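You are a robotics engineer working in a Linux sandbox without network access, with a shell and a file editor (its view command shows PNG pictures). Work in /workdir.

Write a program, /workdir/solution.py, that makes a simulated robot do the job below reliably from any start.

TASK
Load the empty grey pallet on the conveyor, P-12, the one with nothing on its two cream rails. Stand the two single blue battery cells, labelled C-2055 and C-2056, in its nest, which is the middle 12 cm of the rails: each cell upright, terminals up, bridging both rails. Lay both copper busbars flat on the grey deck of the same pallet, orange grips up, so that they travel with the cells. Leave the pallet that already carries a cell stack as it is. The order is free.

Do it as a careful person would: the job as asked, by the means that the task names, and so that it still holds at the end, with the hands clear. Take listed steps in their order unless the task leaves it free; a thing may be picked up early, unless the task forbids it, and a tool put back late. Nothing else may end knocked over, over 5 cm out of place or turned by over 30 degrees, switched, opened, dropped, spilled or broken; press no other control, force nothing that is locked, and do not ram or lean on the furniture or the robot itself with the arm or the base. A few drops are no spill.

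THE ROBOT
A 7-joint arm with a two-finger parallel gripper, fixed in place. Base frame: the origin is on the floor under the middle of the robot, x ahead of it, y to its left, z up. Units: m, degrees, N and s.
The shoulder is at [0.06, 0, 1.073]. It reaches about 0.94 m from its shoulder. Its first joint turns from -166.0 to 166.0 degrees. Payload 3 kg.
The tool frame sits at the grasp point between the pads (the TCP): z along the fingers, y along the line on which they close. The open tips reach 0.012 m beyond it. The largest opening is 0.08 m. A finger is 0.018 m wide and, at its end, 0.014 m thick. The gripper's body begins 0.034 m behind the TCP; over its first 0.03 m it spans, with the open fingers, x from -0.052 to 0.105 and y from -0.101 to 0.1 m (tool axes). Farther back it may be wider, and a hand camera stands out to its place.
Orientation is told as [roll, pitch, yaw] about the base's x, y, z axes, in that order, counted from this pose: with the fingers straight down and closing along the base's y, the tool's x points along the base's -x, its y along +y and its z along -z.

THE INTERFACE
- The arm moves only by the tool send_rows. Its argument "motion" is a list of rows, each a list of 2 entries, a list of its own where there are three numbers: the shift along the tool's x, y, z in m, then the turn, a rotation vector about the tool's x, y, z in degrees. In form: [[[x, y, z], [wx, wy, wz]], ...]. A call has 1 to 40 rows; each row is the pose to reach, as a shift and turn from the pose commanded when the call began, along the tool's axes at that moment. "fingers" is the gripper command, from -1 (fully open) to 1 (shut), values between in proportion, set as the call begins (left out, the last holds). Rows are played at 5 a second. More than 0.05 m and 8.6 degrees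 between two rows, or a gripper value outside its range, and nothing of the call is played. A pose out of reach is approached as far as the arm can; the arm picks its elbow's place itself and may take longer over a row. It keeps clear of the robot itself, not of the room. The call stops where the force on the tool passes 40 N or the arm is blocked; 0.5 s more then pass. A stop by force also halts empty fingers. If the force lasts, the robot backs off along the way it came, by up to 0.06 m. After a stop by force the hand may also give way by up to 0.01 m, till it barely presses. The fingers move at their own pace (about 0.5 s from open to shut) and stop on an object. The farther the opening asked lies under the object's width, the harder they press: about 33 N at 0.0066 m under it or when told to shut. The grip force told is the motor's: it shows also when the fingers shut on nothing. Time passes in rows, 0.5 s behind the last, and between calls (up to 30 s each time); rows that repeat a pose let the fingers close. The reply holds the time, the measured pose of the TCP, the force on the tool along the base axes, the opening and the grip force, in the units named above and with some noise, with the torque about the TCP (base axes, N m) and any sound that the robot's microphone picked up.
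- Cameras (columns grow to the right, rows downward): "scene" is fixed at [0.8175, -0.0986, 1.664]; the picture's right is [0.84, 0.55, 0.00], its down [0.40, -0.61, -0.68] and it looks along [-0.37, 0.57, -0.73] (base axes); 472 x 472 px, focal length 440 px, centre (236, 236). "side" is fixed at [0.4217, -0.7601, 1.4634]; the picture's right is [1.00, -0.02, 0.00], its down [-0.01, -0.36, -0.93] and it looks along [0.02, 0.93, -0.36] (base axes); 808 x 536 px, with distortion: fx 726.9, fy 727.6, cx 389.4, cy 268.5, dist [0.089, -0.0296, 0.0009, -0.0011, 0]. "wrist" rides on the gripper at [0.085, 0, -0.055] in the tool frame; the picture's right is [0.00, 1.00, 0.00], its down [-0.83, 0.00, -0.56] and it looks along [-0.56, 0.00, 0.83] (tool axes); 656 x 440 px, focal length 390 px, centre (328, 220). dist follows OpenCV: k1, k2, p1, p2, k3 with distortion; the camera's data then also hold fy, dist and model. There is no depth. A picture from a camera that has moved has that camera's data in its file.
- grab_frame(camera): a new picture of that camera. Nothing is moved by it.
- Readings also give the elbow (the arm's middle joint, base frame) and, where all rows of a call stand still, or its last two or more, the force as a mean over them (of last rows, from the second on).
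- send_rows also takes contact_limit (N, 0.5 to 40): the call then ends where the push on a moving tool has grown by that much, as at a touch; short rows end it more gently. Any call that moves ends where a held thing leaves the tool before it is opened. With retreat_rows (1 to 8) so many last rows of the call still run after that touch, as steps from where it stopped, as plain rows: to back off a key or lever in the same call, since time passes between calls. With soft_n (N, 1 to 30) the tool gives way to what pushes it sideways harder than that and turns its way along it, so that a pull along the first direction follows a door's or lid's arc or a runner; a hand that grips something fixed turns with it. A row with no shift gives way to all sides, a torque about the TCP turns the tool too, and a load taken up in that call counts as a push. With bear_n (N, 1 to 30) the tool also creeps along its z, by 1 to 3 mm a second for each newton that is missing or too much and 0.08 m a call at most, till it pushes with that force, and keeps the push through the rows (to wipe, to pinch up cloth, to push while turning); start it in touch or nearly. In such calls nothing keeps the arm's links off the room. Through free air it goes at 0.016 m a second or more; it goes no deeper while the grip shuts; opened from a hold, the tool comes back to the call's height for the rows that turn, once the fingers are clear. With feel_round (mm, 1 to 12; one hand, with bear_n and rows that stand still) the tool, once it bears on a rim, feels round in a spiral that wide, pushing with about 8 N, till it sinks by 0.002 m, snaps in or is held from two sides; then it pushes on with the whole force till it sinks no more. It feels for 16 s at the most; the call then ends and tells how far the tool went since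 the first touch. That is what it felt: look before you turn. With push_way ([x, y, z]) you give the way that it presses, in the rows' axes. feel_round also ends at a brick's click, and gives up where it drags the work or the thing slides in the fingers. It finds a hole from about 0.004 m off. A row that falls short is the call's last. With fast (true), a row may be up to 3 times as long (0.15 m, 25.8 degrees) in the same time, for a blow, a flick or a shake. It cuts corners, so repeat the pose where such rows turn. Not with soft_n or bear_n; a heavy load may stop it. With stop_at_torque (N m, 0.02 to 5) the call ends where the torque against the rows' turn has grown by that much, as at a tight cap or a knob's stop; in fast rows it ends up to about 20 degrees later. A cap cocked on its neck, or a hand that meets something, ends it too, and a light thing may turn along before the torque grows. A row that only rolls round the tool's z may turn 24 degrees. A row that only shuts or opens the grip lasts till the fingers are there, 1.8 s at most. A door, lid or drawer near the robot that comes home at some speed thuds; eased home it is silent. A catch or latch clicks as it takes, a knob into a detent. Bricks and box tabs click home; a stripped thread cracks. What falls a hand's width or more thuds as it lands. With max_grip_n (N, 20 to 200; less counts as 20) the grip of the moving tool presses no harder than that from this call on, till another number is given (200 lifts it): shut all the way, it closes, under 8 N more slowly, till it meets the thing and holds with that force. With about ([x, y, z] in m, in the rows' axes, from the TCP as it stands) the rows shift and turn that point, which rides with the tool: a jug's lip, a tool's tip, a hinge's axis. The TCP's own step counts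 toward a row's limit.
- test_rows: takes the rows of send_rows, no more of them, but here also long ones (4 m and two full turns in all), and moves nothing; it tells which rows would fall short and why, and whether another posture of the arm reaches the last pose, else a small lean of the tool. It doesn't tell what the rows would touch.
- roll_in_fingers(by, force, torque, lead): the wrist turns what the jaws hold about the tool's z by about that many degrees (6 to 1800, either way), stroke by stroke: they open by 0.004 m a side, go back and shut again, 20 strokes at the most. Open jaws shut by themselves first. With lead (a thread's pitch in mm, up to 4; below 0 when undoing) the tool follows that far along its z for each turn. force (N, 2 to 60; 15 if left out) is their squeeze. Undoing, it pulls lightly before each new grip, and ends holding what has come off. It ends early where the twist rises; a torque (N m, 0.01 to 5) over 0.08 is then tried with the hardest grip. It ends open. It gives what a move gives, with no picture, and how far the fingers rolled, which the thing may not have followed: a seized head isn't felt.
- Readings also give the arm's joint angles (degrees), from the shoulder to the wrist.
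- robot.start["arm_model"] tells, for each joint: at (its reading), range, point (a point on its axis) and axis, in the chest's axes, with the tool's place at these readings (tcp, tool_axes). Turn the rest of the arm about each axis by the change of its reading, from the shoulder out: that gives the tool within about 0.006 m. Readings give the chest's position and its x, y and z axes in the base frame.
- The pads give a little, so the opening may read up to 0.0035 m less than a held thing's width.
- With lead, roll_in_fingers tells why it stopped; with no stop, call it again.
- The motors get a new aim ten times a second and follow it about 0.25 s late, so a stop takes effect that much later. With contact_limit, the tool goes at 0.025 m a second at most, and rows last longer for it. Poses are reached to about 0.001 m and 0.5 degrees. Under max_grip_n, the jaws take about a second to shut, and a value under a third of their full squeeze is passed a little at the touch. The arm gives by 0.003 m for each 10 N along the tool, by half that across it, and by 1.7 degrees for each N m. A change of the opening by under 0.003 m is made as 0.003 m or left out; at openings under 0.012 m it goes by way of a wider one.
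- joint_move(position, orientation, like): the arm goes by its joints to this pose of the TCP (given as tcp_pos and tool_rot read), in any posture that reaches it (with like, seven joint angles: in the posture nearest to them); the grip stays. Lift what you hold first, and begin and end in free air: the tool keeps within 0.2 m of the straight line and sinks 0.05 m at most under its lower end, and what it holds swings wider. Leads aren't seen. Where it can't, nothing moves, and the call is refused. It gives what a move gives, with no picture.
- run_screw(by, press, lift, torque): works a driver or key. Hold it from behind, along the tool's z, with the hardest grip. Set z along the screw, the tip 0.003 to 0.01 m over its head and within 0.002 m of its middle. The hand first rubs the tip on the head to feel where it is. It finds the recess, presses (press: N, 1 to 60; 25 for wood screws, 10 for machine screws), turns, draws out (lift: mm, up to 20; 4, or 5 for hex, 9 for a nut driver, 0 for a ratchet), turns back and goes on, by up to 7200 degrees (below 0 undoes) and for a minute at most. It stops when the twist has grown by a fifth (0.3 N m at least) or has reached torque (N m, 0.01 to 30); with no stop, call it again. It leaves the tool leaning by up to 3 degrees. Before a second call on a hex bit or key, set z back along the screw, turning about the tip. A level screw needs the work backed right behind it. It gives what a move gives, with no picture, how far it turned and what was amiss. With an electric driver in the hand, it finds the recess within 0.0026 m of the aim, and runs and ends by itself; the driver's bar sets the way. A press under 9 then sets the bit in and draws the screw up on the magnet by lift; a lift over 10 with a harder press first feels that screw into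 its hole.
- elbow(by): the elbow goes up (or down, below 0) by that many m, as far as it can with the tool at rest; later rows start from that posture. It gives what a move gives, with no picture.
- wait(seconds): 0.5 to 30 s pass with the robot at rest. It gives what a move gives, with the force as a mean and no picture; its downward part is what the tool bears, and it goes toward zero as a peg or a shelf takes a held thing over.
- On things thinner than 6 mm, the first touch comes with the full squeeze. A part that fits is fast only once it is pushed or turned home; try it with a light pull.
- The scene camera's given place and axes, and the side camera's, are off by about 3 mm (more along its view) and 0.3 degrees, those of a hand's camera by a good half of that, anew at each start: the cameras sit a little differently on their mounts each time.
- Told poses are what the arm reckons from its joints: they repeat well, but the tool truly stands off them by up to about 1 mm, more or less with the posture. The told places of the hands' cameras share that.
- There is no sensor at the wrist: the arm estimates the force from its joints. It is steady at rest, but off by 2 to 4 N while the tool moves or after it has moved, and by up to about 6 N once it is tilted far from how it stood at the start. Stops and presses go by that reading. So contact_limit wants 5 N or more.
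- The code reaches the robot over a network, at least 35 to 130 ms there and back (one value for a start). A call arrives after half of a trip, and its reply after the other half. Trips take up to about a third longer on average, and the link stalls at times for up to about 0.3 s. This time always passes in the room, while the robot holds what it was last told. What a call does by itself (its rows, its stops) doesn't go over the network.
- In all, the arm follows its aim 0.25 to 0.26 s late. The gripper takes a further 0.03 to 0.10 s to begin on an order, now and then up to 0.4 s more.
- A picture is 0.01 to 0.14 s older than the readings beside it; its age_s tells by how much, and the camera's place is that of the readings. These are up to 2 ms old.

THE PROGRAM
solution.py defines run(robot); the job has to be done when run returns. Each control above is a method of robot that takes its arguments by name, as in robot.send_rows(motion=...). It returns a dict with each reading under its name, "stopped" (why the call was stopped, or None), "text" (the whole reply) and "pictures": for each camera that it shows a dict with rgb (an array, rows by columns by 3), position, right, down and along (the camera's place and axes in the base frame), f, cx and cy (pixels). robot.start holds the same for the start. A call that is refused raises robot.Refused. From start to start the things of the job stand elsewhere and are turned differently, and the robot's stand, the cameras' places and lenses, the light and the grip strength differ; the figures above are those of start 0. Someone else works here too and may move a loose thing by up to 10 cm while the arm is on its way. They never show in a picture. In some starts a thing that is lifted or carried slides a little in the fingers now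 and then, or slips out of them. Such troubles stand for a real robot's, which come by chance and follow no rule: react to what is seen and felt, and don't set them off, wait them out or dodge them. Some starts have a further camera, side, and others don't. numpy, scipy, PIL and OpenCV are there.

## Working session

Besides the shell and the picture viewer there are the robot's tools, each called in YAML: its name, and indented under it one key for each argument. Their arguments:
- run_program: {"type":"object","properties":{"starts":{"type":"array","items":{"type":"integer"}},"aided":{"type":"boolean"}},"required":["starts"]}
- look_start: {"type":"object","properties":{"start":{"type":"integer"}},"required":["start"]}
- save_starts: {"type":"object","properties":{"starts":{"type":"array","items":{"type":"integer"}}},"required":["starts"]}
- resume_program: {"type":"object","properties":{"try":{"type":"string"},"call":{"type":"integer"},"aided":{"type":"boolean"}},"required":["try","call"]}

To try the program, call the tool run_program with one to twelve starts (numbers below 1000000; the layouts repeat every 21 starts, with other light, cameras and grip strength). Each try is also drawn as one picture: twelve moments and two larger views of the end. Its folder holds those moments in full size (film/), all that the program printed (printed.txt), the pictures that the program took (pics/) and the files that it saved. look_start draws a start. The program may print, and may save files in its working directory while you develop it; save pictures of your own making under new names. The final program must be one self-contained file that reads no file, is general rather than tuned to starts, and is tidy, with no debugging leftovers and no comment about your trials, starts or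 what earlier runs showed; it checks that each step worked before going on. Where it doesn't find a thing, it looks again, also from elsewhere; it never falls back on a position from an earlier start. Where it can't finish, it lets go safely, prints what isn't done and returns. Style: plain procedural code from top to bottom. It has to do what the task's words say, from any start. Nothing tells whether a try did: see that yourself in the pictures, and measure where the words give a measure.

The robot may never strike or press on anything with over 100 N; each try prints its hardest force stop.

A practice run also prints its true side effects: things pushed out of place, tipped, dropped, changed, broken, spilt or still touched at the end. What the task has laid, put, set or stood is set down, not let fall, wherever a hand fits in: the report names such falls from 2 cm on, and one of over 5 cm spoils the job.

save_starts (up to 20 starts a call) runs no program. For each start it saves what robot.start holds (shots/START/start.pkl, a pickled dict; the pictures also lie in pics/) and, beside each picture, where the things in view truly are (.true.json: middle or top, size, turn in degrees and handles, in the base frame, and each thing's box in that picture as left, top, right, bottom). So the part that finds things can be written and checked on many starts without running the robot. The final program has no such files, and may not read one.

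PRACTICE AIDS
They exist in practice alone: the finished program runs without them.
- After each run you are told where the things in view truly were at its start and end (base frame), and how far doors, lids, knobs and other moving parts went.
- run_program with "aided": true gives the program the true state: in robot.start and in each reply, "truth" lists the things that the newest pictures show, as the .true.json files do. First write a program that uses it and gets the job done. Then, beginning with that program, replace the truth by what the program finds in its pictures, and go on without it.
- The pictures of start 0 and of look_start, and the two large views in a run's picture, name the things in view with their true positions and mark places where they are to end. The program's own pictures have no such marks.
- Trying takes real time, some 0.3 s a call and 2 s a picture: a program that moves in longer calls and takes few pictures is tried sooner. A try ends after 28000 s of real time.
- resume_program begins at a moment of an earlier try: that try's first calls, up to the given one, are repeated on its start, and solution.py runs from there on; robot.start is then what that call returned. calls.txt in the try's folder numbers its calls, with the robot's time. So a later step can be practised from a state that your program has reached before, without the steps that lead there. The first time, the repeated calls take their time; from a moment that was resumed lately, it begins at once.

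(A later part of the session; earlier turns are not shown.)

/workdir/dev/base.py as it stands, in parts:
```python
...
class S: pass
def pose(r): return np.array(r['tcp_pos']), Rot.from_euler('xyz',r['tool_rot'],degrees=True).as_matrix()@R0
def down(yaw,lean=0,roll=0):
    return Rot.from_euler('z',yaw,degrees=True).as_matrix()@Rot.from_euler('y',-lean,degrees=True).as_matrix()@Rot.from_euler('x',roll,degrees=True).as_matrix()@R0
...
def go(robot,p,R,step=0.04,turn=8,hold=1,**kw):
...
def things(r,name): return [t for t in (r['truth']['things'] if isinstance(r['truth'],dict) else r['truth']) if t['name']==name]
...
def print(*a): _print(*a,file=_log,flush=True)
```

run_program:
  starts: [0,2,4,11,18,20,21,23]
  aided: true

```text
start 0: the program ran to its end; ended at 191 s after 178 calls; force stops 2, the hardest at 41 N; side effects: none; picture: runs/007_start0/film.png
truly, at the start (base frame, m): copper busbar middle [0.688, 0.194, 0.859], turned -149.0 degrees; workpiece pallet middle [0.268, 0.732, 0.916], turned 45.0 degrees; copper busbar middle [0.784, 0.323, 0.86], turned -85.0 degrees; battery cell middle [0.58, 0.366, 0.9], turned -126.0 degrees; pallet P-12 nest top [0.262, 0.738, 0.951], turned 45.0 degrees; battery cell middle [0.661, 0.35, 0.9], turned -137.0 degrees
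truly, at the end (base frame, m):

start 2: the program ran to its end; ended at 169 s after 156 calls; force stops 0; side effects: none; picture: runs/007_start2/film.png
truly, at the start (base frame, m): copper busbar middle [0.721, 0.138, 0.86], turned 152.0 degrees; workpiece pallet middle [0.303, 0.697, 0.916], turned 45.0 degrees; copper busbar middle [0.822, 0.254, 0.859], turned -110.0 degrees; battery cell middle [0.569, 0.343, 0.9], turned 45.0 degrees; pallet P-12 nest top [0.297, 0.703, 0.951], turned 45.0 degrees; battery cell middle [0.695, 0.35, 0.9], turned 66.0 degrees
truly, at the end (base frame, m): copper busbar middle [0.416, 0.603, 0.906], turned 135.0 degrees; workpiece pallet middle [0.303, 0.697, 0.916], turned 45.0 degrees; copper busbar middle [0.822, 0.254, 0.859], turned -110.0 degrees; battery cell middle [0.274, 0.728, 0.998], turned 45.0 degrees; pallet P-12 nest top [0.297, 0.703, 0.951], turned 45.0 degrees; battery cell middle [0.32, 0.679, 0.998], turned 45.0 degrees

start 4: the program ran to its end; ended at 171 s after 156 calls; force stops 0; side effects: none; picture: runs/007_start4/film.png
truly, at the start (base frame, m): copper busbar middle [0.69, -0.334, 0.859], turned 160.0 degrees; workpiece pallet middle [0.757, 0.328, 0.916], turned 0.0 degrees; copper busbar middle [0.752, -0.275, 0.858], turned 10.0 degrees; battery cell middle [0.713, -0.207, 0.9], turned -17.0 degrees; pallet P-12 nest top [0.757, 0.337, 0.951], turned 0.0 degrees; battery cell middle [0.793, -0.127, 0.9], turned 2.0 degrees
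truly, at the end (base frame, m): copper busbar middle [0.733, 0.181, 0.906], turned -91.0 degrees; workpiece pallet middle [0.757, 0.328, 0.916], turned 0.0 degrees; copper busbar middle [0.769, 0.18, 0.906], turned 90.0 degrees; battery cell middle [0.759, 0.37, 0.998], turned 0.0 degrees; pallet P-12 nest top [0.757, 0.337, 0.951], turned 0.0 degrees; battery cell middle [0.759, 0.301, 0.998], turned 0.0 degrees

start 11: the program ran to its end; ended at 170 s after 156 calls; force stops 0; side effects: none; picture: runs/007_start11/film.png
truly, at the start (base frame, m): copper busbar middle [0.733, 0.155, 0.858], turned 136.0 degrees; workpiece pallet middle [0.303, 0.696, 0.916], turned 45.0 degrees; copper busbar middle [0.789, 0.259, 0.858], turned -13.0 degrees; battery cell middle [0.648, 0.353, 0.898], turned -145.0 degrees; pallet P-12 nest top [0.297, 0.703, 0.951], turned 45.0 degrees; battery cell middle [0.702, 0.295, 0.898], turned -137.0 degrees
truly, at the end (base frame, m): copper busbar middle [0.395, 0.581, 0.906], turned 135.0 degrees; workpiece pallet middle [0.303, 0.696, 0.916], turned 45.0 degrees; copper busbar middle [0.418, 0.604, 0.906], turned -45.0 degrees; battery cell middle [0.273, 0.727, 0.998], turned -135.0 degrees; pallet P-12 nest top [0.297, 0.703, 0.951], turned 45.0 degrees; battery cell middle [0.323, 0.68, 0.998], turned -135.0 degrees

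start 18: the program ran to its end; ended at 189 s after 164 calls; force stops 0; side effects: cell tipped; cell was dropped, not set down; battery cell was let fall 5 cm into its place; picture: runs/007_start18/film.png
truly, at the start (base frame, m): copper busbar middle [0.82, 0.059, 0.858], turned -145.0 degrees; workpiece pallet middle [0.339, 0.59, 0.916], turned 45.0 degrees; copper busbar middle [0.836, 0.16, 0.858], turned -49.0 degrees; battery cell middle [0.657, 0.262, 0.898], turned 45.0 degrees; pallet P-12 nest top [0.332, 0.597, 0.951], turned 45.0 degrees; battery cell middle [0.672, 0.171, 0.9], turned -130.0 degrees
truly, at the end (base frame, m): copper busbar middle [0.427, 0.472, 0.906], turned -45.0 degrees; workpiece pallet middle [0.339, 0.59, 0.916], turned 45.0 degrees; copper busbar middle [0.451, 0.497, 0.906], turned -45.0 degrees; battery cell middle [0.308, 0.622, 1.025], turned 45.0 degrees; pallet P-12 nest top [0.332, 0.597, 0.951], turned 45.0 degrees; battery cell middle [0.326, 0.605, 0.964], turned -137.0 degrees

start 20: the program ran to its end; ended at 172 s after 156 calls; force stops 0; side effects: none; picture: runs/007_start20/film.png
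truly, at the start (base frame, m): copper busbar middle [0.769, -0.344, 0.858], turned 77.0 degrees; workpiece pallet middle [0.757, 0.278, 0.916], turned 0.0 degrees; copper busbar middle [0.681, -0.389, 0.859], turned 64.0 degrees; battery cell middle [0.661, -0.257, 0.9], turned 124.0 degrees; pallet P-12 nest top [0.757, 0.287, 0.951], turned 0.0 degrees; battery cell middle [0.811, -0.182, 0.9], turned -129.0 degrees
truly, at the end (base frame, m): copper busbar middle [0.771, 0.132, 0.906], turned 90.0 degrees; workpiece pallet middle [0.757, 0.278, 0.916], turned 0.0 degrees; copper busbar middle [0.738, 0.133, 0.906], turned 90.0 degrees; battery cell middle [0.757, 0.322, 0.998], turned 180.0 degrees; pallet P-12 nest top [0.757, 0.287, 0.951], turned 0.0 degrees; battery cell middle [0.756, 0.253, 0.998], turned -180.0 degrees

start 21: the program ran to its end; ended at 184 s after 156 calls; force stops 0; side effects: none; picture: runs/007_start21/film.png
truly, at the start (base frame, m): copper busbar middle [0.687, 0.194, 0.859], turned -149.0 degrees; workpiece pallet middle [0.268, 0.732, 0.916], turned 45.0 degrees; copper busbar middle [0.784, 0.323, 0.86], turned -85.0 degrees; battery cell middle [0.58, 0.367, 0.9], turned -126.0 degrees; pallet P-12 nest top [0.262, 0.738, 0.951], turned 45.0 degrees; battery cell middle [0.661, 0.35, 0.9], turned -137.0 degrees
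truly, at the end (base frame, m): copper busbar middle [0.359, 0.615, 0.906], turned -45.0 degrees; workpiece pallet middle [0.268, 0.732, 0.916], turned 45.0 degrees; copper busbar middle [0.381, 0.638, 0.906], turned -45.0 degrees; battery cell middle [0.239, 0.762, 0.998], turned -135.0 degrees; pallet P-12 nest top [0.262, 0.738, 0.951], turned 45.0 degrees; battery cell middle [0.286, 0.714, 0.998], turned -135.0 degrees

start 23: the program ran to its end; ended at 70 s after 67 calls; force stops 0; side effects: cell tipped; cell was dropped, not set down; battery cell was let fall 8 cm into its place; picture: runs/007_start23/film.png
truly, at the start (base frame, m): copper busbar middle [0.721, 0.138, 0.86], turned 152.0 degrees; workpiece pallet middle [0.303, 0.697, 0.916], turned 45.0 degrees; copper busbar middle [0.822, 0.254, 0.859], turned -110.0 degrees; battery cell middle [0.569, 0.343, 0.9], turned 45.0 degrees; pallet P-12 nest top [0.297, 0.703, 0.951], turned 45.0 degrees; battery cell middle [0.695, 0.35, 0.9], turned 66.0 degrees
truly, at the end (base frame, m): copper busbar middle [0.391, 0.579, 0.906], turned 135.0 degrees; workpiece pallet middle [0.303, 0.697, 0.916], turned 45.0 degrees; copper busbar middle [0.822, 0.254, 0.859], turned -110.0 degrees; battery cell middle [0.49, 0.35, 0.873], turned 33.0 degrees; pallet P-12 nest top [0.297, 0.703, 0.951], turned 45.0 degrees; battery cell middle [0.695, 0.35, 0.9], turned 66.0 degrees
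```

```bash
cd /workdir; sh_(){ sed 's/array//g' | cut -c1-170; }; for s in 18 23; do echo START $s; grep -E '^(=====|  ##|stopped)' runs/007_start$s/log.txt | sh_ | grep -vE '## (pre|at|up|look)' | head -19; grep -iE 'sound|thud|left the|slip' runs/007_start$s/log.txt | cut -c1-250 | head -5; done; echo; grep -B1 -A14 -m1 'stopped in' runs/007_start0/log.txt | sh_ | head -3; grep -E '^(go.*stopped|elbow \[)' runs/007_start0/log.txt | cut -c1-260
```

```text
START 18
===== battery cell {'name': 'battery cell', 'centre': [0.672, 0.171, 0.9], 'size': [0.148, 0.026, 0.095], 'yaw': -130.0, 'tilt': 1, 'foot_top_z': [0.851, 0.949]} 0.515737
  ## shut [(([ 6.4, -0.5, 31.6]), -130.0, 1, [0.851, 0.949])] [-4.9, 0.8, -1.0] [-0.12, -0.2, -0.09] 0.0264 27.1
  ## lift1 [(([11.4, -0.2, 49.6]), -130.0, 1, [0.851, 0.949])] [-2.8, 1.5, -6.7] [-0.13, -0.36, 0.09] 0.0264 27.1
  ## lift2 [(([11.2,  0. , 49.3]), -130.0, 1, [0.971, 1.069])] [-3.4, 1.7, -8.4] [-0.2, -0.38, -0.01] 0.0264 27.3
  ## mid [(([13.5,  0.7, 53.4]), -135.0, 4, [0.962, 1.067])] [-2.2, 1.8, -8.8] [-0.27, -0.35, -0.06] 0.0264 27.6
stopped in row 11: the held thing left the tool; the commanded pose is now the measured one
  ## over [] [-2.2, 1.2, -1.4] [-0.28, -0.4, 0.14] 0.0 21.6
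===== battery cell {'name': 'battery cell', 'centre': [0.657, 0.262, 0.898], 'size': [0.148, 0.026, 0.095], 'yaw': 45.0, 'tilt': 0, 'foot_top_z': [0.851, 0.946]} 0.527383
  ## shut [(([ 6. ,  0.1, 30.6]), 45.0, 0, [0.851, 0.946])] [-2.7, 1.4, 0.2] [0.08, -0.51, 0.08] 0.0264 26.9
  ## lift1 [(([ 5.3, -0.1, 30.1]), 45.0, 0, [0.871, 0.966])] [-2.4, -0.4, -9.6] [0.05, -0.4, -0.01] 0.0264 26.8
  ## lift2 [(([ 5.5, -0.8, 29.8]), 45.0, 0, [0.991, 1.086])] [-2.9, 0.1, -9.2] [-0.19, -0.45, 0.05] 0.0264 27.4
  ## mid [(([ 4.9,  0.3, 30.4]), 45.0, 0, [0.992, 1.087])] [-3.9, 0.8, -7.8] [-0.27, -0.59, -0.07] 0.0264 27.1
  ## over [(([ 5.2,  0.3, 29.7]), 45.0, 0, [0.992, 1.088])] [-3.7, 0.9, -10.7] [-0.15, -0.51, -0.03] 0.0264 26.8
  ## low [(([ 5.6,  0.5, 30. ]), 45.0, 0, [0.977, 1.072])] [-1.3, -1.5, 9.5] [-0.53, -0.35, 0.0] 0.0264 27.4
stopped in row 4: the force on the tool changed by as much as was asked; the commanded pose now lies on the row's line, as far along as the tool got
  ## touch [(([ 5.2, -0.2, 30.1]), 45.0, 0, [0.977, 1.073])] [-1.1, 0.6, -8.4] [-0.08, -0.29, 0.03] 0.0264 27.0
  ## open [(([ 5.9,  0.5, 29.9]), 45.0, 0, [0.977, 1.072])] [-1.4, 0.3, -1.7] [0.05, -0.33, 0.02] 0.0386 0.1
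===== copper busbar {'name': 'copper busbar', 'centre': [0.82, 0.059, 0.858], 'size': [0.09, 0.025, 0.014], 'yaw': -145.0, 'tilt': 0, 'foot_top_z': [0.851, 0.865]} 0.6742
  ## shut [(([-0.2,  1.2,  9. ]), -145.0, 0, [0.851, 0.865])] [-2.6, 0.3, -0.5] [-0.16, -0.34, 0.03] 0.0432 27.8
go [0.308 0.621 1.07 ] err [ 29.6 -29.1   0.5] [-0.21 -0.21  0.24] stopped in row 11: the held thing left the tool; the commanded pose is now the measured one [85.0, 13.4, -20.7, 105.3, 0.5, 50.9, 19.8] F [-2.4, 1.4, -1.8] T [-0.27, -0.47, 0.14] 0.0 
stopped in row 11: the held thing left the tool; the commanded pose is now the measured one
go [0.82  0.059 1.   ] err [ -0.7  -0.8 -49.3] [-0.14  0.02  0.2 ] stopped in row 4: the held thing left the tool; the commanded pose is now the measured one [155.3, -59.1, -127.9, 63.3, -44.3, 76.2, 76.7] F [-1.3, 1.2, -0.4] T [-0.35, -0.18, 0.15] 0
stopped in row 4: the held thing left the tool; the commanded pose is now the measured one
START 23
===== battery cell {'name': 'battery cell', 'centre': [0.569, 0.343, 0.9], 'size': [0.148, 0.026, 0.095], 'yaw': 45.0, 'tilt': 1, 'foot_top_z': [0.851, 0.949]} 0.48734822
  ## shut [(([ 6.8,  0.6, 30.8]), 45.0, 1, [0.851, 0.949])] [2.3, -0.2, 0.4] [0.08, 0.03, -0.01] 0.0264 28.1
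  ## lift1 [(([-2.2,  1.1, 56.9]), 47.0, 1, [0.851, 0.949])] [0.8, -1.2, 3.0] [-0.12, 0.05, -0.13] 0.0264 28.2
stopped in row 6: the held thing left the tool; the commanded pose is now the measured one
  ## lift2 [] [-1.1, 0.2, 0.3] [-0.07, -0.09, -0.07] 0.0 22.2
===== copper busbar {'name': 'copper busbar', 'centre': [0.721, 0.138, 0.86], 'size': [0.09, 0.025, 0.014], 'yaw': 152.0, 'tilt': 0, 'foot_top_z': [0.853, 0.867]} 0.58726
  ## shut [(([0.1, 0.8, 9.3]), 152.0, 0, [0.853, 0.867])] [-0.3, 1.2, 0.9] [-0.06, 0.04, 0.0] 0.0432 28.1
  ## lift1 [(([0.2, 0.4, 9.1]), 152.0, 0, [0.872, 0.887])] [-0.4, 0.2, -1.2] [0.04, 0.09, -0.1] 0.0432 27.6
  ## lift2 [(([0. , 0.9, 8.8]), 152.0, 0, [0.983, 0.998])] [-1.0, 0.9, -0.5] [0.08, -0.06, -0.09] 0.0432 27.1
  ## mid [(([0.5, 0.7, 9. ]), 135.0, 1, [0.983, 0.998])] [0.0, 1.2, -0.3] [-0.02, 0.06, 0.05] 0.0432 28.1
  ## over [(([0.9, 0.9, 9.8]), 135.0, 1, [0.983, 0.998])] [-1.5, 0.2, 0.6] [0.11, -0.07, 0.05] 0.0432 28.1
  ## low [(([1. , 1.3, 9.4]), 135.0, 1, [0.914, 0.929])] [-1.0, 0.9, 0.1] [-0.03, -0.07, 0.04] 0.0432 28.2
stopped in row 14: the force on the tool changed by as much as was asked; the commanded pose now lies on the row's line, as far along as the tool got
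  ## touch [(([1.4, 1. , 9.5]), 135.0, 0, [0.899, 0.913])] [0.5, 0.2, 0.6] [0.08, 0.17, -0.06] 0.0432 27.7
  ## open [(([0.9, 1.1, 9.5]), 135.0, 0, [0.899, 0.913])] [-1.1, 0.4, 0.7] [-0.02, 0.05, -0.01] 0.0604 0.0
===== copper busbar {'name': 'copper busbar', 'centre': [0.822, 0.254, 0.859], 'size': [0.09, 0.025, 0.014], 'yaw': -110.0, 'tilt': 2, 'foot_top_z': [0.851, 0.868]} 0.715
go [0.569 0.343 1.07 ] err [-0.1  0.  -9.9] [ 0.   0.  -0.1] stopped in row 6: the held thing left the tool; the commanded pose is now the measured one [84.1, 10.0, -52.5, 115.5, 14.2, 47.4, -20.8] F [-0.9, -0.4, -0.4] T [0.04, -0.09, -0.07] 0.0 21.8
stopped in row 6: the held thing left the tool; the commanded pose is now the measured one

  ## low [(([ 6.3, -0.8, 31.9]), -135.0, 1, [0.964, 1.06])] [0.3, 1.0, -6.6] [-0.29, 0.0, 0.07] 0.0265 33.3
go [0.238 0.762 1.018] err [-0.2  1.2 13. ] [ 0.35 -0.35  0.1 ] stopped in row 12: the force on the tool changed by as much as was asked; the commanded pose now lies on t
t: 32.1
elbow [44.8, -7.6, -20.1, 115.0, -2.8, 72.2, -19.3] None
go [0.238 0.762 1.018] err [-0.2  1.2 13. ] [ 0.35 -0.35  0.1 ] stopped in row 12: the force on the tool changed by as much as was asked; the commanded pose now lies on the row's line, as far along as the tool got [81.1, 40.7, -4.3, 67.6, -4.5, 61.3, 34.8] F [
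elbow [55.3, -8.1, -30.1, 114.4, -4.5, 73.2, -18.0] None
go [0.286 0.714 1.018] err [ 0.3 -1.2 13.8] [-0.63  0.5  -0.12] stopped in row 12: the force on the tool changed by as much as was asked; the commanded pose now lies on the row's line, as far along as the tool got [86.9, 33.8, -17.8, 80.3, 5.4, 57.3, 25.5] F [
elbow [71.9, -10.7, -45.3, 115.4, -7.8, 71.9, -15.6] None
go [0.4741 0.5259 1.    ] err [ 116.6 -180.4   -0.2] [  0.39  -0.21 -56.7 ] stopped in row 7: the held thing left the tool; the commanded pose is now the measured one [72.4, 24.4, -44.1, 104.3, 19.7, 58.8, 32.2] F [0.0, 0.0, 0.9] T [-0.07, -0.01, -0.1] 0.0 25.
elbow [74.2, -11.0, -47.2, 114.9, -8.4, 72.7, -15.2] None
go [0.589  0.341  0.8675] err [0.9 2.  9.6] [ 0.2 -0.2 -0.1] stopped in row 2: the force on the tool passed its limit at 40 N (the readings are from after the stop); the commanded pose is now the measured one [68.4, 35.5, -38.6, 107.9, 29.8, 46.7, 15.2] F [-0.
go [0.3575 0.6143 0.9035] err [ 1.  -1.   8.1] [ 0.07 -0.07 -0.1 ] stopped in row 17: the force on the tool changed by as much as was asked; the commanded pose now lies on the row's line, as far along as the tool got [86.0, 36.2, -26.0, 94.8, 18.8, 53.4, 8.1] 
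elbow [50.6, -8.1, -25.5, 115.0, -3.7, 72.2, -18.6] None
go [0.592  0.345  0.8675] err [3.2 1.4 9.8] [ 0.1 -0.1  0. ] stopped in row 2: the force on the tool passed its limit at 41 N (the readings are from after the stop); the commanded pose is now the measured one [51.6, 31.0, -20.1, 107.3, 14.9, 44.1, 24.4] F [-0.
go [0.3815 0.6383 0.9035] err [-0.6 -0.4  8.3] [-0.   -0.14 -0.  ] stopped in row 16: the force on the tool changed by as much as was asked; the commanded pose now lies on the row's line, as far along as the tool got [69.2, 39.1, -7.4, 85.5, 5.5, 55.7, 15.3] F
```

```bash
cd /workdir; f(){ grep -E '^(go|  @@)' $1 | sed -E "s/array//g; s/; the commanded[^[]*//; s/\[[-0-9., ]*\] F/F/" | cut -c1-230; }; echo S23; f runs/007_start23/log.txt | sed -n 4,14p; echo S0;  f runs/007_start0/log.txt | grep -B4 -A3 'left the tool'; echo S18;  f runs/007_start18/log.txt | grep -B4 -A3 'left the tool' | tail -8; grep -A14 'left the tool' runs/007_start23/log.txt | head -16 | cut -c1-200 | tail -14; echo; grep '##' runs/007_start4/log.txt | head -10 | sed 's/array//g'| cut -c1-150
```

```text
S23
go [0.569  0.343  0.9315] err [ 0.7 -0.1 -0.1] [-0.07  0.07 -0.1 ] None F [0.3, -0.2, 0.4] T [0.02, 0.16, 0.03] 0.038 0.1 []
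  @@ at [('cop', [0.721, 0.138, 0.86], 152.0, 0), ('cop', [0.822, 0.254, 0.859], -110.0, 2), ('bat', [0.569, 0.343, 0.9], 45.0, 1), ('bat', [0.695, 0.35, 0.9], 66.0, 1)] 10.1
go [0.569  0.343  0.9315] err [ 0.7 -0.2  0. ] [-0.    0.14 -0.08] None F [1.0, -0.6, 0.7] T [-0.05, 0.3, -0.05] 0.0264 28.3 []
  @@ shut [('cop', [0.721, 0.138, 0.86], 152.0, 0), ('cop', [0.822, 0.254, 0.859], -110.0, 2), ('bat', [0.569, 0.343, 0.9], 45.0, 1), ('bat', [0.695, 0.35, 0.9], 66.0, 1)] 12.7
go [0.569  0.343  0.9515] err [ 1.1 -0.7  3.7] [-0.    0.14 -0.08] None F [1.7, 0.3, -1.7] T [-0.09, -0.05, -0.15] 0.0261 28.0 []
  @@ lift1 [('cop', [0.721, 0.138, 0.86], 152.0, 0), ('cop', [0.822, 0.254, 0.859], -110.0, 2), ('bat', [0.579, 0.353, 0.9], 47.0, 1), ('bat', [0.695, 0.35, 0.9], 66.0, 1)] 15.2
go [0.569 0.343 1.07 ] err [-0.1  0.  -9.9] [ 0.   0.  -0.1] stopped in row 6: the held thing left the toolF [-0.9, -0.4, -0.4] T [0.04, -0.09, -0.07] 0.0 21.8 []
  @@ lift2 [('cop', [0.721, 0.138, 0.86], 152.0, 0), ('cop', [0.822, 0.254, 0.859], -110.0, 2), ('bat', [0.49, 0.35, 0.873], 33.0, 90), ('bat', [0.695, 0.35, 0.9], 66.0, 1)] 17.9
go [0.5689 0.343  1.1101] err [-0.2 -0.2  0.2] [-0.07  0.07  0.  ] None F [-0.7, -0.4, -1.0] T [0.16, 0.12, -0.1] 0.0799 0.2 []
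go [0.5728 0.1727 1.151 ] err [-0.1 -0.7 -0.3] [0.28 0.   0.  ] None F [-1.7, 0.9, -0.1] T [0.06, -0.08, 0.04] 0.0799 0.1 []
go [0.5728 0.1727 1.151 ] err [-0.1 -0.2 -0.2] [0.28 0.   0.  ] None F [-1.8, 0.9, -0.1] T [0.05, -0.1, 0.03] 0.0799 0.1 []
S0
go [0.688  0.194  0.8885] err [ 1.   1.  -1.2] [ 0.24 -0.21  0.1 ] None F [-0.5, -0.4, -1.4] T [-0.18, 0.04, -0.19] 0.0433 33.2 []
  @@ lift1 [('cop', [0.689, 0.195, 0.878], -149.0, 0), ('cop', [0.784, 0.323, 0.86], -85.0, 3), ('bat', [0.239, 0.762, 0.998], -135.0, 0), ('bat', [0.289, 0.714, 0.998], -135.0, 0)] 99.4
go [0.688 0.194 1.   ] err [ 0.4  0.8 -1.4] [ 0.24 -0.21  0.1 ] None F [0.1, 0.3, -0.1] T [-0.26, 0.01, -0.08] 0.0433 32.9 []
  @@ lift2 [('cop', [0.688, 0.194, 0.989], -149.0, 0), ('cop', [0.784, 0.323, 0.86], -85.0, 3), ('bat', [0.239, 0.762, 0.998], -135.0, 0), ('bat', [0.289, 0.714, 0.998], -135.0, 0)] 102.4
go [0.4741 0.5259 1.    ] err [ 116.6 -180.4   -0.2] [  0.39  -0.21 -56.7 ] stopped in row 7: the held thing left the toolF [0.0, 0.0, 0.9] T [-0.07, -0.01, -0.1] 0.0 25.6 []
  @@ mid [('cop', [0.589, 0.341, 0.858], -91.0, 180), ('cop', [0.784, 0.323, 0.86], -85.0, 3), ('bat', [0.239, 0.762, 0.998], -135.0, 0), ('bat', [0.289, 0.714, 0.998], -135.0, 0)] 105.2
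go [0.5907 0.3455 1.0498] err [-0.1  0.3 -0.2] [-0.1   0.02 -0.1 ] None F [0.3, -0.3, 1.1] T [-0.14, 0.23, -0.07] 0.08 0.1 []
go [0.5378 0.2077 1.151 ] err [-0.4  0.4  0. ] [ 0.07 -0.07  0.3 ] None F [0.4, 1.5, 0.4] T [-0.14, 0.17, -0.13] 0.08 0.1 []
S18
go [0.82   0.059  0.8675] err [-1.  -1.5 -0.5] [-0.17  0.25  0.2 ] None F [-2.5, 0.3, -0.4] T [-0.19, -0.33, 0.03] 0.0432 27.3 []
  @@ shut [('cop', [0.82, 0.058, 0.858], -145.0, 0), ('cop', [0.836, 0.16, 0.858], -49.0, 0), ('bat', [0.308, 0.622, 1.025], 45.0, 0), ('bat', [0.326, 0.605, 0.964], -137.0, 90)] 88.8
go [0.82   0.059  0.8875] err [-1.1 -1.2 -0.2] [-0.17  0.25  0.1 ] None F [-1.8, -1.2, -1.1] T [-0.05, -0.26, 0.1] 0.0432 26.9 []
  @@ lift1 [('cop', [0.82, 0.058, 0.878], -145.0, 0), ('cop', [0.836, 0.16, 0.858], -49.0, 0), ('bat', [0.308, 0.622, 1.025], 45.0, 0), ('bat', [0.326, 0.605, 0.964], -137.0, 90)] 91.4
go [0.82  0.059 1.   ] err [ -0.7  -0.8 -49.3] [-0.14  0.02  0.2 ] stopped in row 4: the held thing left the toolF [-1.3, 1.2, -0.4] T [-0.35, -0.18, 0.15] 0.0 20.6 []
  @@ lift2 [('cop', [0.825, 0.053, 0.859], -147.0, 2), ('cop', [0.836, 0.16, 0.858], -49.0, 0), ('bat', [0.308, 0.622, 1.025], 45.0, 0), ('bat', [0.326, 0.605, 0.964], -137.0, 90)] 93.7
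go [0.8193 0.0582 1.0007] err [-0.3 -0.7 -0.3] [ 0.02  0.14 -0.  ] None F [-2.2, 0.2, -1.4] T [-0.2, -0.24, 0.1] 0.08 0.0 []
go [0.6078 0.0667 1.151 ] err [-0.7 -0.7 -0.5] [ 0.14 -0.28 -0.  ] None F [-1.1, 3.3, -2.5] T [-0.51, -0.39, 0.17] 0.08 0.1 []
tcp_pos: [0.5689, 0.343, 1.0601]
tool_rot: [0.0, -12.0, 44.9]
contact_force: [-0.9, -0.4, -0.4]
ft_torque: [0.04, -0.09, -0.07]
opening: 0.0
finger_force: 21.8
joint angles: [84.1, 10.0, -52.5, 115.5, 14.2, 47.4, -20.8]
elbow: [0.1362, 0.097, 1.375]
joints allow a turn about the tool's z of: [160.0, -190.0]
chest position: [0.0001, 0.0, 1.0728]
chest axes: [[1.0, 0.0, 0.0], [0.0, 1.0, 0.0], [0.0, 0.0, 1.0]]
stopped in row 6: the held thing left the tool; the commanded pose is now the measured one
  @@ lift2 [('cop', [0.721, 0.138, 0.86], 152.0, 0), ('cop', [0.822, 0.254, 0.859], -110.0, 2), ('bat', [0.49, 0.35, 0.873], 33.0, 90), ('bat', [0.695, 0.35, 0.9], 66.0, 1)] 17.9
  ## lift2 [] [-1.1, 0.2, 0.3] [-0.07, -0.09, -0.07] 0.0 22.2

  ## pre [] [0.3, 1.5, -0.8] [-0.12, -0.02, -0.05] 0.0384 0.1
  ## at [(([ 6.1,  0.1, 31. ]), -17.0, 1, [0.851, 0.948])] [-0.5, 0.9, 1.2] [-0.01, 0.02, 0.13] 0.0384 0.1
  ## shut [(([ 5.8, -1. , 31.2]), -17.0, 1, [0.851, 0.948])] [1.7, 1.9, 0.7] [0.07, 0.5, 0.11] 0.0265 32.3
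  ## lift1 [(([ 6.3, -1.1, 31.7]), -17.0, 1, [0.871, 0.968])] [-0.1, 1.2, -8.3] [-0.02, 0.08, 0.09] 0.0265 32.4
  ## lift2 [(([ 5.3, -0.7, 31.2]), -17.0, 1, [0.989, 1.086])] [-0.1, 0.7, -10.0] [0.1, -0.16, 0.04] 0.0265 32.0
  ## mid [(([ 5.8, -1.2, 31.8]), 0.0, 1, [0.99, 1.087])] [0.9, -0.1, -8.0] [0.16, 0.12, 0.07] 0.0265 31.9
  ## over [(([ 5.6, -1.3, 31.3]), 0.0, 1, [0.989, 1.086])] [0.9, -1.5, -8.5] [0.22, 0.08, 0.06] 0.0265 32.2
  ## low [(([ 5.9, -0.9, 31.2]), 0.0, 1, [0.964, 1.061])] [-0.1, -0.4, -8.9] [0.02, -0.02, 0.08] 0.0265 32.1
  ## touch [(([ 4.7, -1.4, 31.2]), 0.0, 1, [0.951, 1.048])] [-0.5, -1.3, -9.1] [0.16, -0.06, 0.07] 0.0265 31.7
  ## open [(([ 5.2, -1.4, 33.1]), 0.0, 0, [0.951, 1.046])] [0.6, -0.4, -0.3] [0.2, 0.01, -0.01] 0.0384 0.0
```

```bash
cd /workdir; cat > dev/e4.py <<'E'
SH=np.array([0.06,0,1.073]); ez=np.array([0,0,1.])
def stretch(p,R):
    z=R[:,2]; d=p-0.207*z-SH; a=d@z
    return np.hypot(a,np.sqrt(d@d-a*a)-0.088)
def near(y,az,per=180): return (y-az+per/2)%per-per/2+az
def tr(robot,tag,name,r):
    q=robot.grab_frame(camera='wrist'); p,R=pose(r)
    L=sorted(things(q,name),key=lambda t:np.linalg.norm(np.array(t['centre'])-p))
    t=L[0]; rel=R.T@(np.array(t['centre'])-p)*1000
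    print('  ##',tag,rel.round(1),t['centre'],t['yaw'],t['tilt'],r['contact_force'],r['opening'],(r['stopped'] or '')[:50],r['t'])
    return rel,t
def fing(w): return float(np.clip(1-w/0.04,-1,1))
def run(robot):
    s=robot.start
    S.p,S.R=pose(s)
    n=things(s,'pallet P-12 nest')[0]; c=np.array(n['top']); yaw=n['yaw']
    ex=np.array([np.cos(np.radians(yaw)),np.sin(np.radians(yaw)),0]); ey=np.array([-ex[1],ex[0],0])
    todo=[('battery cell',0.034),('battery cell',-0.034),('copper busbar',-0.022),('copper busbar',0.008)]
    for name,slot in todo:
      for attempt in range(4):
        p=c-0.18*ex-0.57*ey+0.2*ez
        r=go(robot,p,down(yaw),fingers=-1)
        j=r['joint angles']
        if abs(j[2])>25:
            az=np.degrees(np.arctan2(p[1],p[0]-.06))
            r=robot.joint_move(position=p.tolist(),orientation=[0,0,yaw],like=[az,0,0,j[3],0,j[5],az-yaw]); print('JM',j,r['joint angles'],r['stopped'],r['tcp_pos'],p,r['t'])
        q=robot.grab_frame(camera='wrist')
        L=[t for t in things(q,name) if (np.array(t['centre'])-c)@ey<-0.3 and t['tilt']<20]
        if not L: break
        t=min(L,key=lambda t:np.linalg.norm(np.array(t['centre'])-SH))
        g=np.array(t['centre']); az=np.degrees(np.arctan2(g[1],g[0]-.06))
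        if name=='battery cell':
            R=down(near(t['yaw'],az),5); g=g+ez*(0.0475-0.026); w=0.036
            P=c+slot*ey+ez*(0.095-0.026); Q=down(yaw,5); H=1.05
        else:
            R=down(near(t['yaw']+90,az)); g=g+ez*0.0095; w=0.06
            P=c-0.155*ey+slot*ex+ez*(-0.052+0.0165); Q=down(yaw); H=0.96
        print('=====',name,t['centre'],t['yaw'],stretch(g,R),stretch(P,Q))
        if stretch(g,R)>0.715: break
        r=go(robot,g+0.06*ez,R,fingers=fing(w)); _,t2=tr(robot,'pre',name,r)
        if np.linalg.norm(np.array(t2['centre'])-t['centre'])>0.003: print('MOVED',t,t2); go(robot,S.p+0.05*ez,R); continue
        go(robot,g,R,step=0.01)
        r=go(robot,g,R,fingers=1,hold=3); rel0,_=tr(robot,'shut',name,r)
        bad=False
        def at(y): return (c+y*ey)*[1,1,0]+H*ez
        for tag,p,RR,st in [('lift1',g+0.02*ez,R,0.01),('lift2',[g[0],g[1],H],R,0.02),('mid',at(-0.42),Q,0.03),('mid2',at(-0.16),Q,0.03),('over',[P[0],P[1],H],Q,0.03)]:
            r=go(robot,p,RR,step=st); rel,t=tr(robot,tag,name,r)
            if r['stopped']: bad=True; print('SLIP OUT',tag,name,t); break
            if np.linalg.norm(rel-rel0)>3: print('SLID',tag,name,(rel-rel0).round(1),t['tilt'])
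            if np.linalg.norm(rel-rel0)>8 and tag.startswith('lift'):
                r=go(robot,g-0.005*ez,R,step=0.004,contact_limit=8); tr(robot,'back',name,r); bad=True; break
        if bad:
            go(robot,S.p,S.R,fingers=fing(w),hold=2); r=go(robot,S.p+0.06*ez,S.R); tr(robot,'after',name,r); continue
        d=Q@(rel-rel0)/1000
        go(robot,P-d+0.015*ez,Q,step=0.01)
        r=go(robot,P-d-0.012*ez,Q,step=0.002,contact_limit=8); tr(robot,'touch',name,r)
        r=go(robot,S.p,S.R,fingers=fing(w),hold=2); tr(robot,'open',name,r)
        go(robot,[S.p[0],S.p[1],1.075],S.R,step=0.015)
        break
E
cat dev/base.py dev/e4.py > solution.py
```

```text
(no output)
```

run_program:
  starts: [18,23,0,25,27,30,32,33,36,39,40,41]
  aided: true

```text
start 18: the program ran to its end; ended at 130 s after 107 calls; force stops 0; side effects: none; picture: runs/008_start18/film.png
truly, at the start (base frame, m): copper busbar middle [0.82, 0.059, 0.858], turned -145.0 degrees; workpiece pallet middle [0.339, 0.59, 0.916], turned 45.0 degrees; copper busbar middle [0.836, 0.16, 0.858], turned -49.0 degrees; battery cell middle [0.657, 0.262, 0.898], turned 45.0 degrees; pallet P-12 nest top [0.332, 0.597, 0.951], turned 45.0 degrees; battery cell middle [0.672, 0.171, 0.9], turned -130.0 degrees
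truly, at the end (base frame, m): copper busbar middle [0.427, 0.472, 0.906], turned -45.0 degrees; workpiece pallet middle [0.339, 0.59, 0.916], turned 45.0 degrees; copper busbar middle [0.448, 0.493, 0.906], turned -45.0 degrees; battery cell middle [0.355, 0.573, 0.998], turned 45.0 degrees; pallet P-12 nest top [0.332, 0.597, 0.951], turned 45.0 degrees; battery cell middle [0.308, 0.622, 0.998], turned -135.0 degrees

start 23: the program ran to its end; ended at 73 s after 65 calls; force stops 0; side effects: copper busbar was let fall 3 cm into its place; picture: runs/008_start23/film.png
truly, at the start (base frame, m): copper busbar middle [0.721, 0.138, 0.86], turned 152.0 degrees; workpiece pallet middle [0.303, 0.697, 0.916], turned 45.0 degrees; copper busbar middle [0.822, 0.254, 0.859], turned -110.0 degrees; battery cell middle [0.569, 0.343, 0.9], turned 45.0 degrees; pallet P-12 nest top [0.297, 0.703, 0.951], turned 45.0 degrees; battery cell middle [0.695, 0.35, 0.9], turned 66.0 degrees
truly, at the end (base frame, m): copper busbar middle [0.741, 0.167, 0.863], turned 156.0 degrees; workpiece pallet middle [0.303, 0.697, 0.916], turned 45.0 degrees; copper busbar middle [0.822, 0.254, 0.859], turned -110.0 degrees; battery cell middle [0.273, 0.728, 0.998], turned 45.0 degrees; pallet P-12 nest top [0.297, 0.703, 0.951], turned 45.0 degrees; battery cell middle [0.32, 0.679, 0.998], turned 46.0 degrees

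start 0: the program ran to its end; ended at 106 s after 91 calls; force stops 0; side effects: cell tipped; cell was dropped, not set down; battery cell was let fall 6 cm into its place; picture: runs/008_start0/film.png
truly, at the start (base frame, m): copper busbar middle [0.688, 0.194, 0.859], turned -149.0 degrees; workpiece pallet middle [0.268, 0.732, 0.916], turned 45.0 degrees; copper busbar middle [0.784, 0.323, 0.86], turned -85.0 degrees; battery cell middle [0.58, 0.366, 0.9], turned -126.0 degrees; pallet P-12 nest top [0.262, 0.738, 0.951], turned 45.0 degrees; battery cell middle [0.661, 0.35, 0.9], turned -137.0 degrees
truly, at the end (base frame, m): copper busbar middle [0.354, 0.616, 0.906], turned -45.0 degrees; workpiece pallet middle [0.268, 0.732, 0.916], turned 45.0 degrees; copper busbar middle [0.753, 0.305, 0.863], turned -62.0 degrees; battery cell middle [0.523, 0.41, 0.868], turned -129.0 degrees; pallet P-12 nest top [0.262, 0.738, 0.951], turned 45.0 degrees; battery cell middle [0.238, 0.762, 0.998], turned -135.0 degrees

start 25: the program ran to its end; ended at 129 s after 96 calls; force stops 0; side effects: none; picture: runs/008_start25/film.png
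truly, at the start (base frame, m): copper busbar middle [0.69, -0.334, 0.859], turned 160.0 degrees; workpiece pallet middle [0.757, 0.328, 0.916], turned 0.0 degrees; copper busbar middle [0.752, -0.275, 0.858], turned 10.0 degrees; battery cell middle [0.713, -0.207, 0.9], turned -17.0 degrees; pallet P-12 nest top [0.757, 0.337, 0.951], turned 0.0 degrees; battery cell middle [0.793, -0.127, 0.9], turned 2.0 degrees
truly, at the end (base frame, m): copper busbar middle [0.735, 0.183, 0.906], turned -90.0 degrees; workpiece pallet middle [0.757, 0.328, 0.916], turned 0.0 degrees; copper busbar middle [0.766, 0.182, 0.906], turned 90.0 degrees; battery cell middle [0.759, 0.371, 0.998], turned 0.0 degrees; pallet P-12 nest top [0.757, 0.337, 0.951], turned 0.0 degrees; battery cell middle [0.757, 0.303, 0.998], turned 0.0 degrees

start 27: the program ran to its end; ended at 91 s after 71 calls; force stops 0; side effects: none; picture: runs/008_start27/film.png
truly, at the start (base frame, m): copper busbar middle [0.704, -0.445, 0.859], turned -134.0 degrees; workpiece pallet middle [0.757, 0.278, 0.916], turned 0.0 degrees; copper busbar middle [0.796, -0.355, 0.858], turned 100.0 degrees; battery cell middle [0.723, -0.16, 0.9], turned 0.0 degrees; pallet P-12 nest top [0.757, 0.287, 0.951], turned 0.0 degrees; battery cell middle [0.731, -0.239, 0.898], turned -157.0 degrees
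truly, at the end (base frame, m): copper busbar middle [0.734, 0.132, 0.906], turned -90.0 degrees; workpiece pallet middle [0.757, 0.278, 0.916], turned 0.0 degrees; copper busbar middle [0.796, -0.355, 0.858], turned 100.0 degrees; battery cell middle [0.758, 0.321, 0.998], turned 0.0 degrees; pallet P-12 nest top [0.757, 0.287, 0.951], turned 0.0 degrees; battery cell middle [0.759, 0.252, 0.998], turned -180.0 degrees

start 30: the program ran to its end; ended at 100 s after 85 calls; force stops 0; side effects: none; picture: runs/008_start30/film.png
truly, at the start (base frame, m): copper busbar middle [0.822, -0.014, 0.859], turned 107.0 degrees; workpiece pallet middle [0.339, 0.52, 0.916], turned 45.0 degrees; copper busbar middle [0.88, 0.038, 0.859], turned -37.0 degrees; battery cell middle [0.686, 0.21, 0.9], turned -106.0 degrees; pallet P-12 nest top [0.332, 0.526, 0.951], turned 45.0 degrees; battery cell middle [0.728, 0.123, 0.898], turned -136.0 degrees
truly, at the end (base frame, m): copper busbar middle [0.426, 0.401, 0.906], turned 135.0 degrees; workpiece pallet middle [0.339, 0.52, 0.916], turned 45.0 degrees; copper busbar middle [0.88, 0.038, 0.859], turned -37.0 degrees; battery cell middle [0.307, 0.55, 0.998], turned -135.0 degrees; pallet P-12 nest top [0.332, 0.526, 0.951], turned 45.0 degrees; battery cell middle [0.356, 0.502, 0.998], turned -135.0 degrees

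start 32: the program ran to its end; ended at 136 s after 109 calls; force stops 0; side effects: none; picture: runs/008_start32/film.png
truly, at the start (base frame, m): copper busbar middle [0.733, 0.155, 0.858], turned 136.0 degrees; workpiece pallet middle [0.303, 0.696, 0.916], turned 45.0 degrees; copper busbar middle [0.789, 0.259, 0.858], turned -13.0 degrees; battery cell middle [0.648, 0.353, 0.898], turned -145.0 degrees; pallet P-12 nest top [0.297, 0.703, 0.951], turned 45.0 degrees; battery cell middle [0.702, 0.295, 0.898], turned -137.0 degrees
truly, at the end (base frame, m): copper busbar middle [0.391, 0.578, 0.906], turned 135.0 degrees; workpiece pallet middle [0.303, 0.696, 0.916], turned 45.0 degrees; copper busbar middle [0.412, 0.6, 0.906], turned -45.0 degrees; battery cell middle [0.273, 0.729, 0.998], turned -135.0 degrees; pallet P-12 nest top [0.297, 0.703, 0.951], turned 45.0 degrees; battery cell middle [0.322, 0.68, 0.998], turned -135.0 degrees

start 33: the program ran to its end; ended at 88 s after 73 calls; force stops 0; side effects: none; picture: runs/008_start33/film.png
truly, at the start (base frame, m): copper busbar middle [0.765, 0.024, 0.858], turned -82.0 degrees; workpiece pallet middle [0.339, 0.52, 0.916], turned 45.0 degrees; copper busbar middle [0.874, 0.066, 0.859], turned 168.0 degrees; battery cell middle [0.635, 0.154, 0.9], turned 39.0 degrees; pallet P-12 nest top [0.332, 0.526, 0.951], turned 45.0 degrees; battery cell middle [0.733, 0.141, 0.9], turned 27.0 degrees
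truly, at the end (base frame, m): copper busbar middle [0.426, 0.401, 0.906], turned -45.0 degrees; workpiece pallet middle [0.339, 0.52, 0.916], turned 45.0 degrees; copper busbar middle [0.874, 0.066, 0.859], turned 168.0 degrees; battery cell middle [0.308, 0.551, 0.998], turned 45.0 degrees; pallet P-12 nest top [0.332, 0.526, 0.951], turned 45.0 degrees; battery cell middle [0.357, 0.503, 0.998], turned 45.0 degrees

start 36: the program ran to its end; ended at 91 s after 72 calls; force stops 0; side effects: none; picture: runs/008_start36/film.png
truly, at the start (base frame, m): copper busbar middle [0.762, 0.043, 0.859], turned 124.0 degrees; workpiece pallet middle [0.339, 0.59, 0.916], turned 45.0 degrees; copper busbar middle [0.884, 0.112, 0.859], turned 178.0 degrees; battery cell middle [0.803, 0.181, 0.9], turned -160.0 degrees; pallet P-12 nest top [0.332, 0.597, 0.951], turned 45.0 degrees; battery cell middle [0.668, 0.296, 0.9], turned 14.0 degrees
truly, at the end (base frame, m): copper busbar middle [0.426, 0.473, 0.906], turned 135.0 degrees; workpiece pallet middle [0.339, 0.59, 0.916], turned 45.0 degrees; copper busbar middle [0.884, 0.112, 0.859], turned 178.0 degrees; battery cell middle [0.356, 0.576, 0.998], turned -135.0 degrees; pallet P-12 nest top [0.332, 0.597, 0.951], turned 45.0 degrees; battery cell middle [0.307, 0.622, 0.998], turned 45.0 degrees

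start 39: the program ran to its end; ended at 119 s after 100 calls; force stops 0; side effects: cell tipped; cell was dropped, not set down; battery cell was let fall 5 cm into its place; picture: runs/008_start39/film.png
truly, at the start (base frame, m): copper busbar middle [0.82, 0.059, 0.858], turned -145.0 degrees; workpiece pallet middle [0.339, 0.59, 0.916], turned 45.0 degrees; copper busbar middle [0.836, 0.16, 0.858], turned -49.0 degrees; battery cell middle [0.657, 0.262, 0.898], turned 45.0 degrees; pallet P-12 nest top [0.332, 0.597, 0.951], turned 45.0 degrees; battery cell middle [0.672, 0.171, 0.9], turned -130.0 degrees
truly, at the end (base frame, m): copper busbar middle [0.426, 0.473, 0.906], turned -45.0 degrees; workpiece pallet middle [0.339, 0.59, 0.916], turned 45.0 degrees; copper busbar middle [0.449, 0.495, 0.906], turned -45.0 degrees; battery cell middle [0.684, 0.212, 0.865], turned 53.0 degrees; pallet P-12 nest top [0.332, 0.597, 0.951], turned 45.0 degrees; battery cell middle [0.307, 0.621, 0.998], turned -135.0 degrees

start 40: the program ran to its end; ended at 160 s after 140 calls; force stops 0; side effects: none; picture: runs/008_start40/film.png
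truly, at the start (base frame, m): copper busbar middle [0.663, -0.403, 0.858], turned 99.0 degrees; workpiece pallet middle [0.707, 0.278, 0.916], turned 0.0 degrees; copper busbar middle [0.75, -0.341, 0.858], turned 75.0 degrees; battery cell middle [0.672, -0.16, 0.9], turned 0.0 degrees; pallet P-12 nest top [0.707, 0.287, 0.951], turned 0.0 degrees; battery cell middle [0.713, -0.236, 0.9], turned 165.0 degrees
truly, at the end (base frame, m): copper busbar middle [0.684, 0.132, 0.906], turned 90.0 degrees; workpiece pallet middle [0.707, 0.278, 0.916], turned 0.0 degrees; copper busbar middle [0.715, 0.132, 0.906], turned 90.0 degrees; battery cell middle [0.708, 0.321, 0.998], turned 0.0 degrees; pallet P-12 nest top [0.707, 0.287, 0.951], turned 0.0 degrees; battery cell middle [0.709, 0.253, 0.998], turned 180.0 degrees

start 41: the program ran to its end; ended at 112 s after 93 calls; force stops 0; side effects: none; picture: runs/008_start41/film.png
truly, at the start (base frame, m): copper busbar middle [0.769, -0.344, 0.858], turned 77.0 degrees; workpiece pallet middle [0.757, 0.278, 0.916], turned 0.0 degrees; copper busbar middle [0.681, -0.389, 0.859], turned 64.0 degrees; battery cell middle [0.661, -0.257, 0.9], turned 124.0 degrees; pallet P-12 nest top [0.757, 0.287, 0.951], turned 0.0 degrees; battery cell middle [0.811, -0.182, 0.9], turned -129.0 degrees
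truly, at the end (base frame, m): copper busbar middle [0.765, 0.132, 0.906], turned 90.0 degrees; workpiece pallet middle [0.757, 0.278, 0.916], turned 0.0 degrees; copper busbar middle [0.736, 0.132, 0.906], turned 90.0 degrees; battery cell middle [0.757, 0.32, 0.998], turned -180.0 degrees; pallet P-12 nest top [0.757, 0.287, 0.951], turned 0.0 degrees; battery cell middle [0.758, 0.252, 0.998], turned 180.0 degrees
```

```bash
cd /workdir; for d in runs/008*; do echo $d; grep -E '^(SLI|MOVED)' $d/log.txt | sed -E "s/'(name|size|centre|foot_top_z)'://g" | cut -c1-260; done; grep -h JM runs/008*/log.txt | head -4
```

```text
runs/008_start0
SLIP OUT lift2 battery cell { 'battery cell',  [0.661, 0.35, 0.9],  [0.148, 0.026, 0.095], 'yaw': -137.0, 'tilt': 1,  [0.851, 0.948]}
SLIP OUT lift1 copper busbar { 'copper busbar',  [0.687, 0.194, 0.859],  [0.09, 0.025, 0.014], 'yaw': -149.0, 'tilt': 2,  [0.851, 0.868]}
SLIP OUT lift2 copper busbar { 'copper busbar',  [0.753, 0.305, 0.863],  [0.09, 0.025, 0.014], 'yaw': -62.0, 'tilt': 90,  [0.851, 0.876]}
runs/008_start18
SLID lift1 battery cell [ 1.6  1.  23.8] 1
runs/008_start23
SLIP OUT lift2 copper busbar { 'copper busbar',  [0.741, 0.167, 0.863],  [0.09, 0.025, 0.014], 'yaw': 156.0, 'tilt': 90,  [0.851, 0.876]}
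runs/008_start25
runs/008_start27
runs/008_start30
SLIP OUT lift2 copper busbar { 'copper busbar',  [0.834, -0.014, 0.859],  [0.09, 0.025, 0.014], 'yaw': 98.0, 'tilt': 1,  [0.851, 0.866]}
runs/008_start32
SLIP OUT mid copper busbar { 'copper busbar',  [0.693, 0.23, 0.859],  [0.09, 0.025, 0.014], 'yaw': 137.0, 'tilt': 1,  [0.852, 0.866]}
runs/008_start33
runs/008_start36
runs/008_start39
SLID lift1 battery cell [ 3.6  0.7 17. ] 1
SLIP OUT lift2 battery cell { 'battery cell',  [0.684, 0.212, 0.865],  [0.148, 0.026, 0.095], 'yaw': 53.0, 'tilt': 90,  [0.851, 0.88]}
runs/008_start40
MOVED { 'copper busbar',  [0.663, -0.403, 0.858],  [0.09, 0.025, 0.014], 'yaw': 99.0, 'tilt': 0,  [0.851, 0.865]} { 'copper busbar',  [0.682, -0.356, 0.858],  [0.09, 0.025, 0.014], 'yaw': 99.0, 'tilt': 0,  [0.851, 0.865]}
SLIP OUT lift1 copper busbar { 'copper busbar',  [0.75, -0.341, 0.858],  [0.09, 0.025, 0.014], 'yaw': 75.0, 'tilt': 0,  [0.851, 0.865]}
SLIP OUT lift2 copper busbar { 'copper busbar',  [0.753, -0.339, 0.858],  [0.09, 0.025, 0.014], 'yaw': 87.0, 'tilt': 0,  [0.851, 0.865]}
SLIP OUT mid copper busbar { 'copper busbar',  [0.744, -0.29, 0.858],  [0.09, 0.025, 0.014], 'yaw': 87.0, 'tilt': 0,  [0.851, 0.865]}
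runs/008_start41
JM [52.2, -8.6, -27.1, 115.4, -4.0, 72.1, -18.2] [23.0, -7.4, 0.4, 115.3, 0.1, 71.8, -21.4] None [0.5379, 0.2073, 1.1509] [0.53777164 0.20766991 1.151     ] 46.2
JM [50.3, -2.6, -42.5, 108.9, -2.0, 72.9, -36.7] [12.5, -1.9, -5.4, 108.9, -0.3, 72.8, -37.8] None [0.6079, 0.0667, 1.1506] [0.60777164 0.06666991 1.151     ] 6.0
JM [78.1, -6.8, -56.9, 110.8, -6.2, 73.1, -21.8] [22.1, -3.7, -3.4, 111.0, 0.0, 72.7, -26.4] None [0.5728, 0.1724, 1.1508] [0.57277164 0.17266991 1.151     ] 5.4
JM [13.9, 1.1, -38.5, 105.5, 0.7, 73.6, -24.8] [13.9, 1.1, -38.4, 105.6, 0.6, 73.6, -24.7] None [0.5766, -0.2332, 1.1516] [ 0.577 -0.233  1.151] 5.6
```

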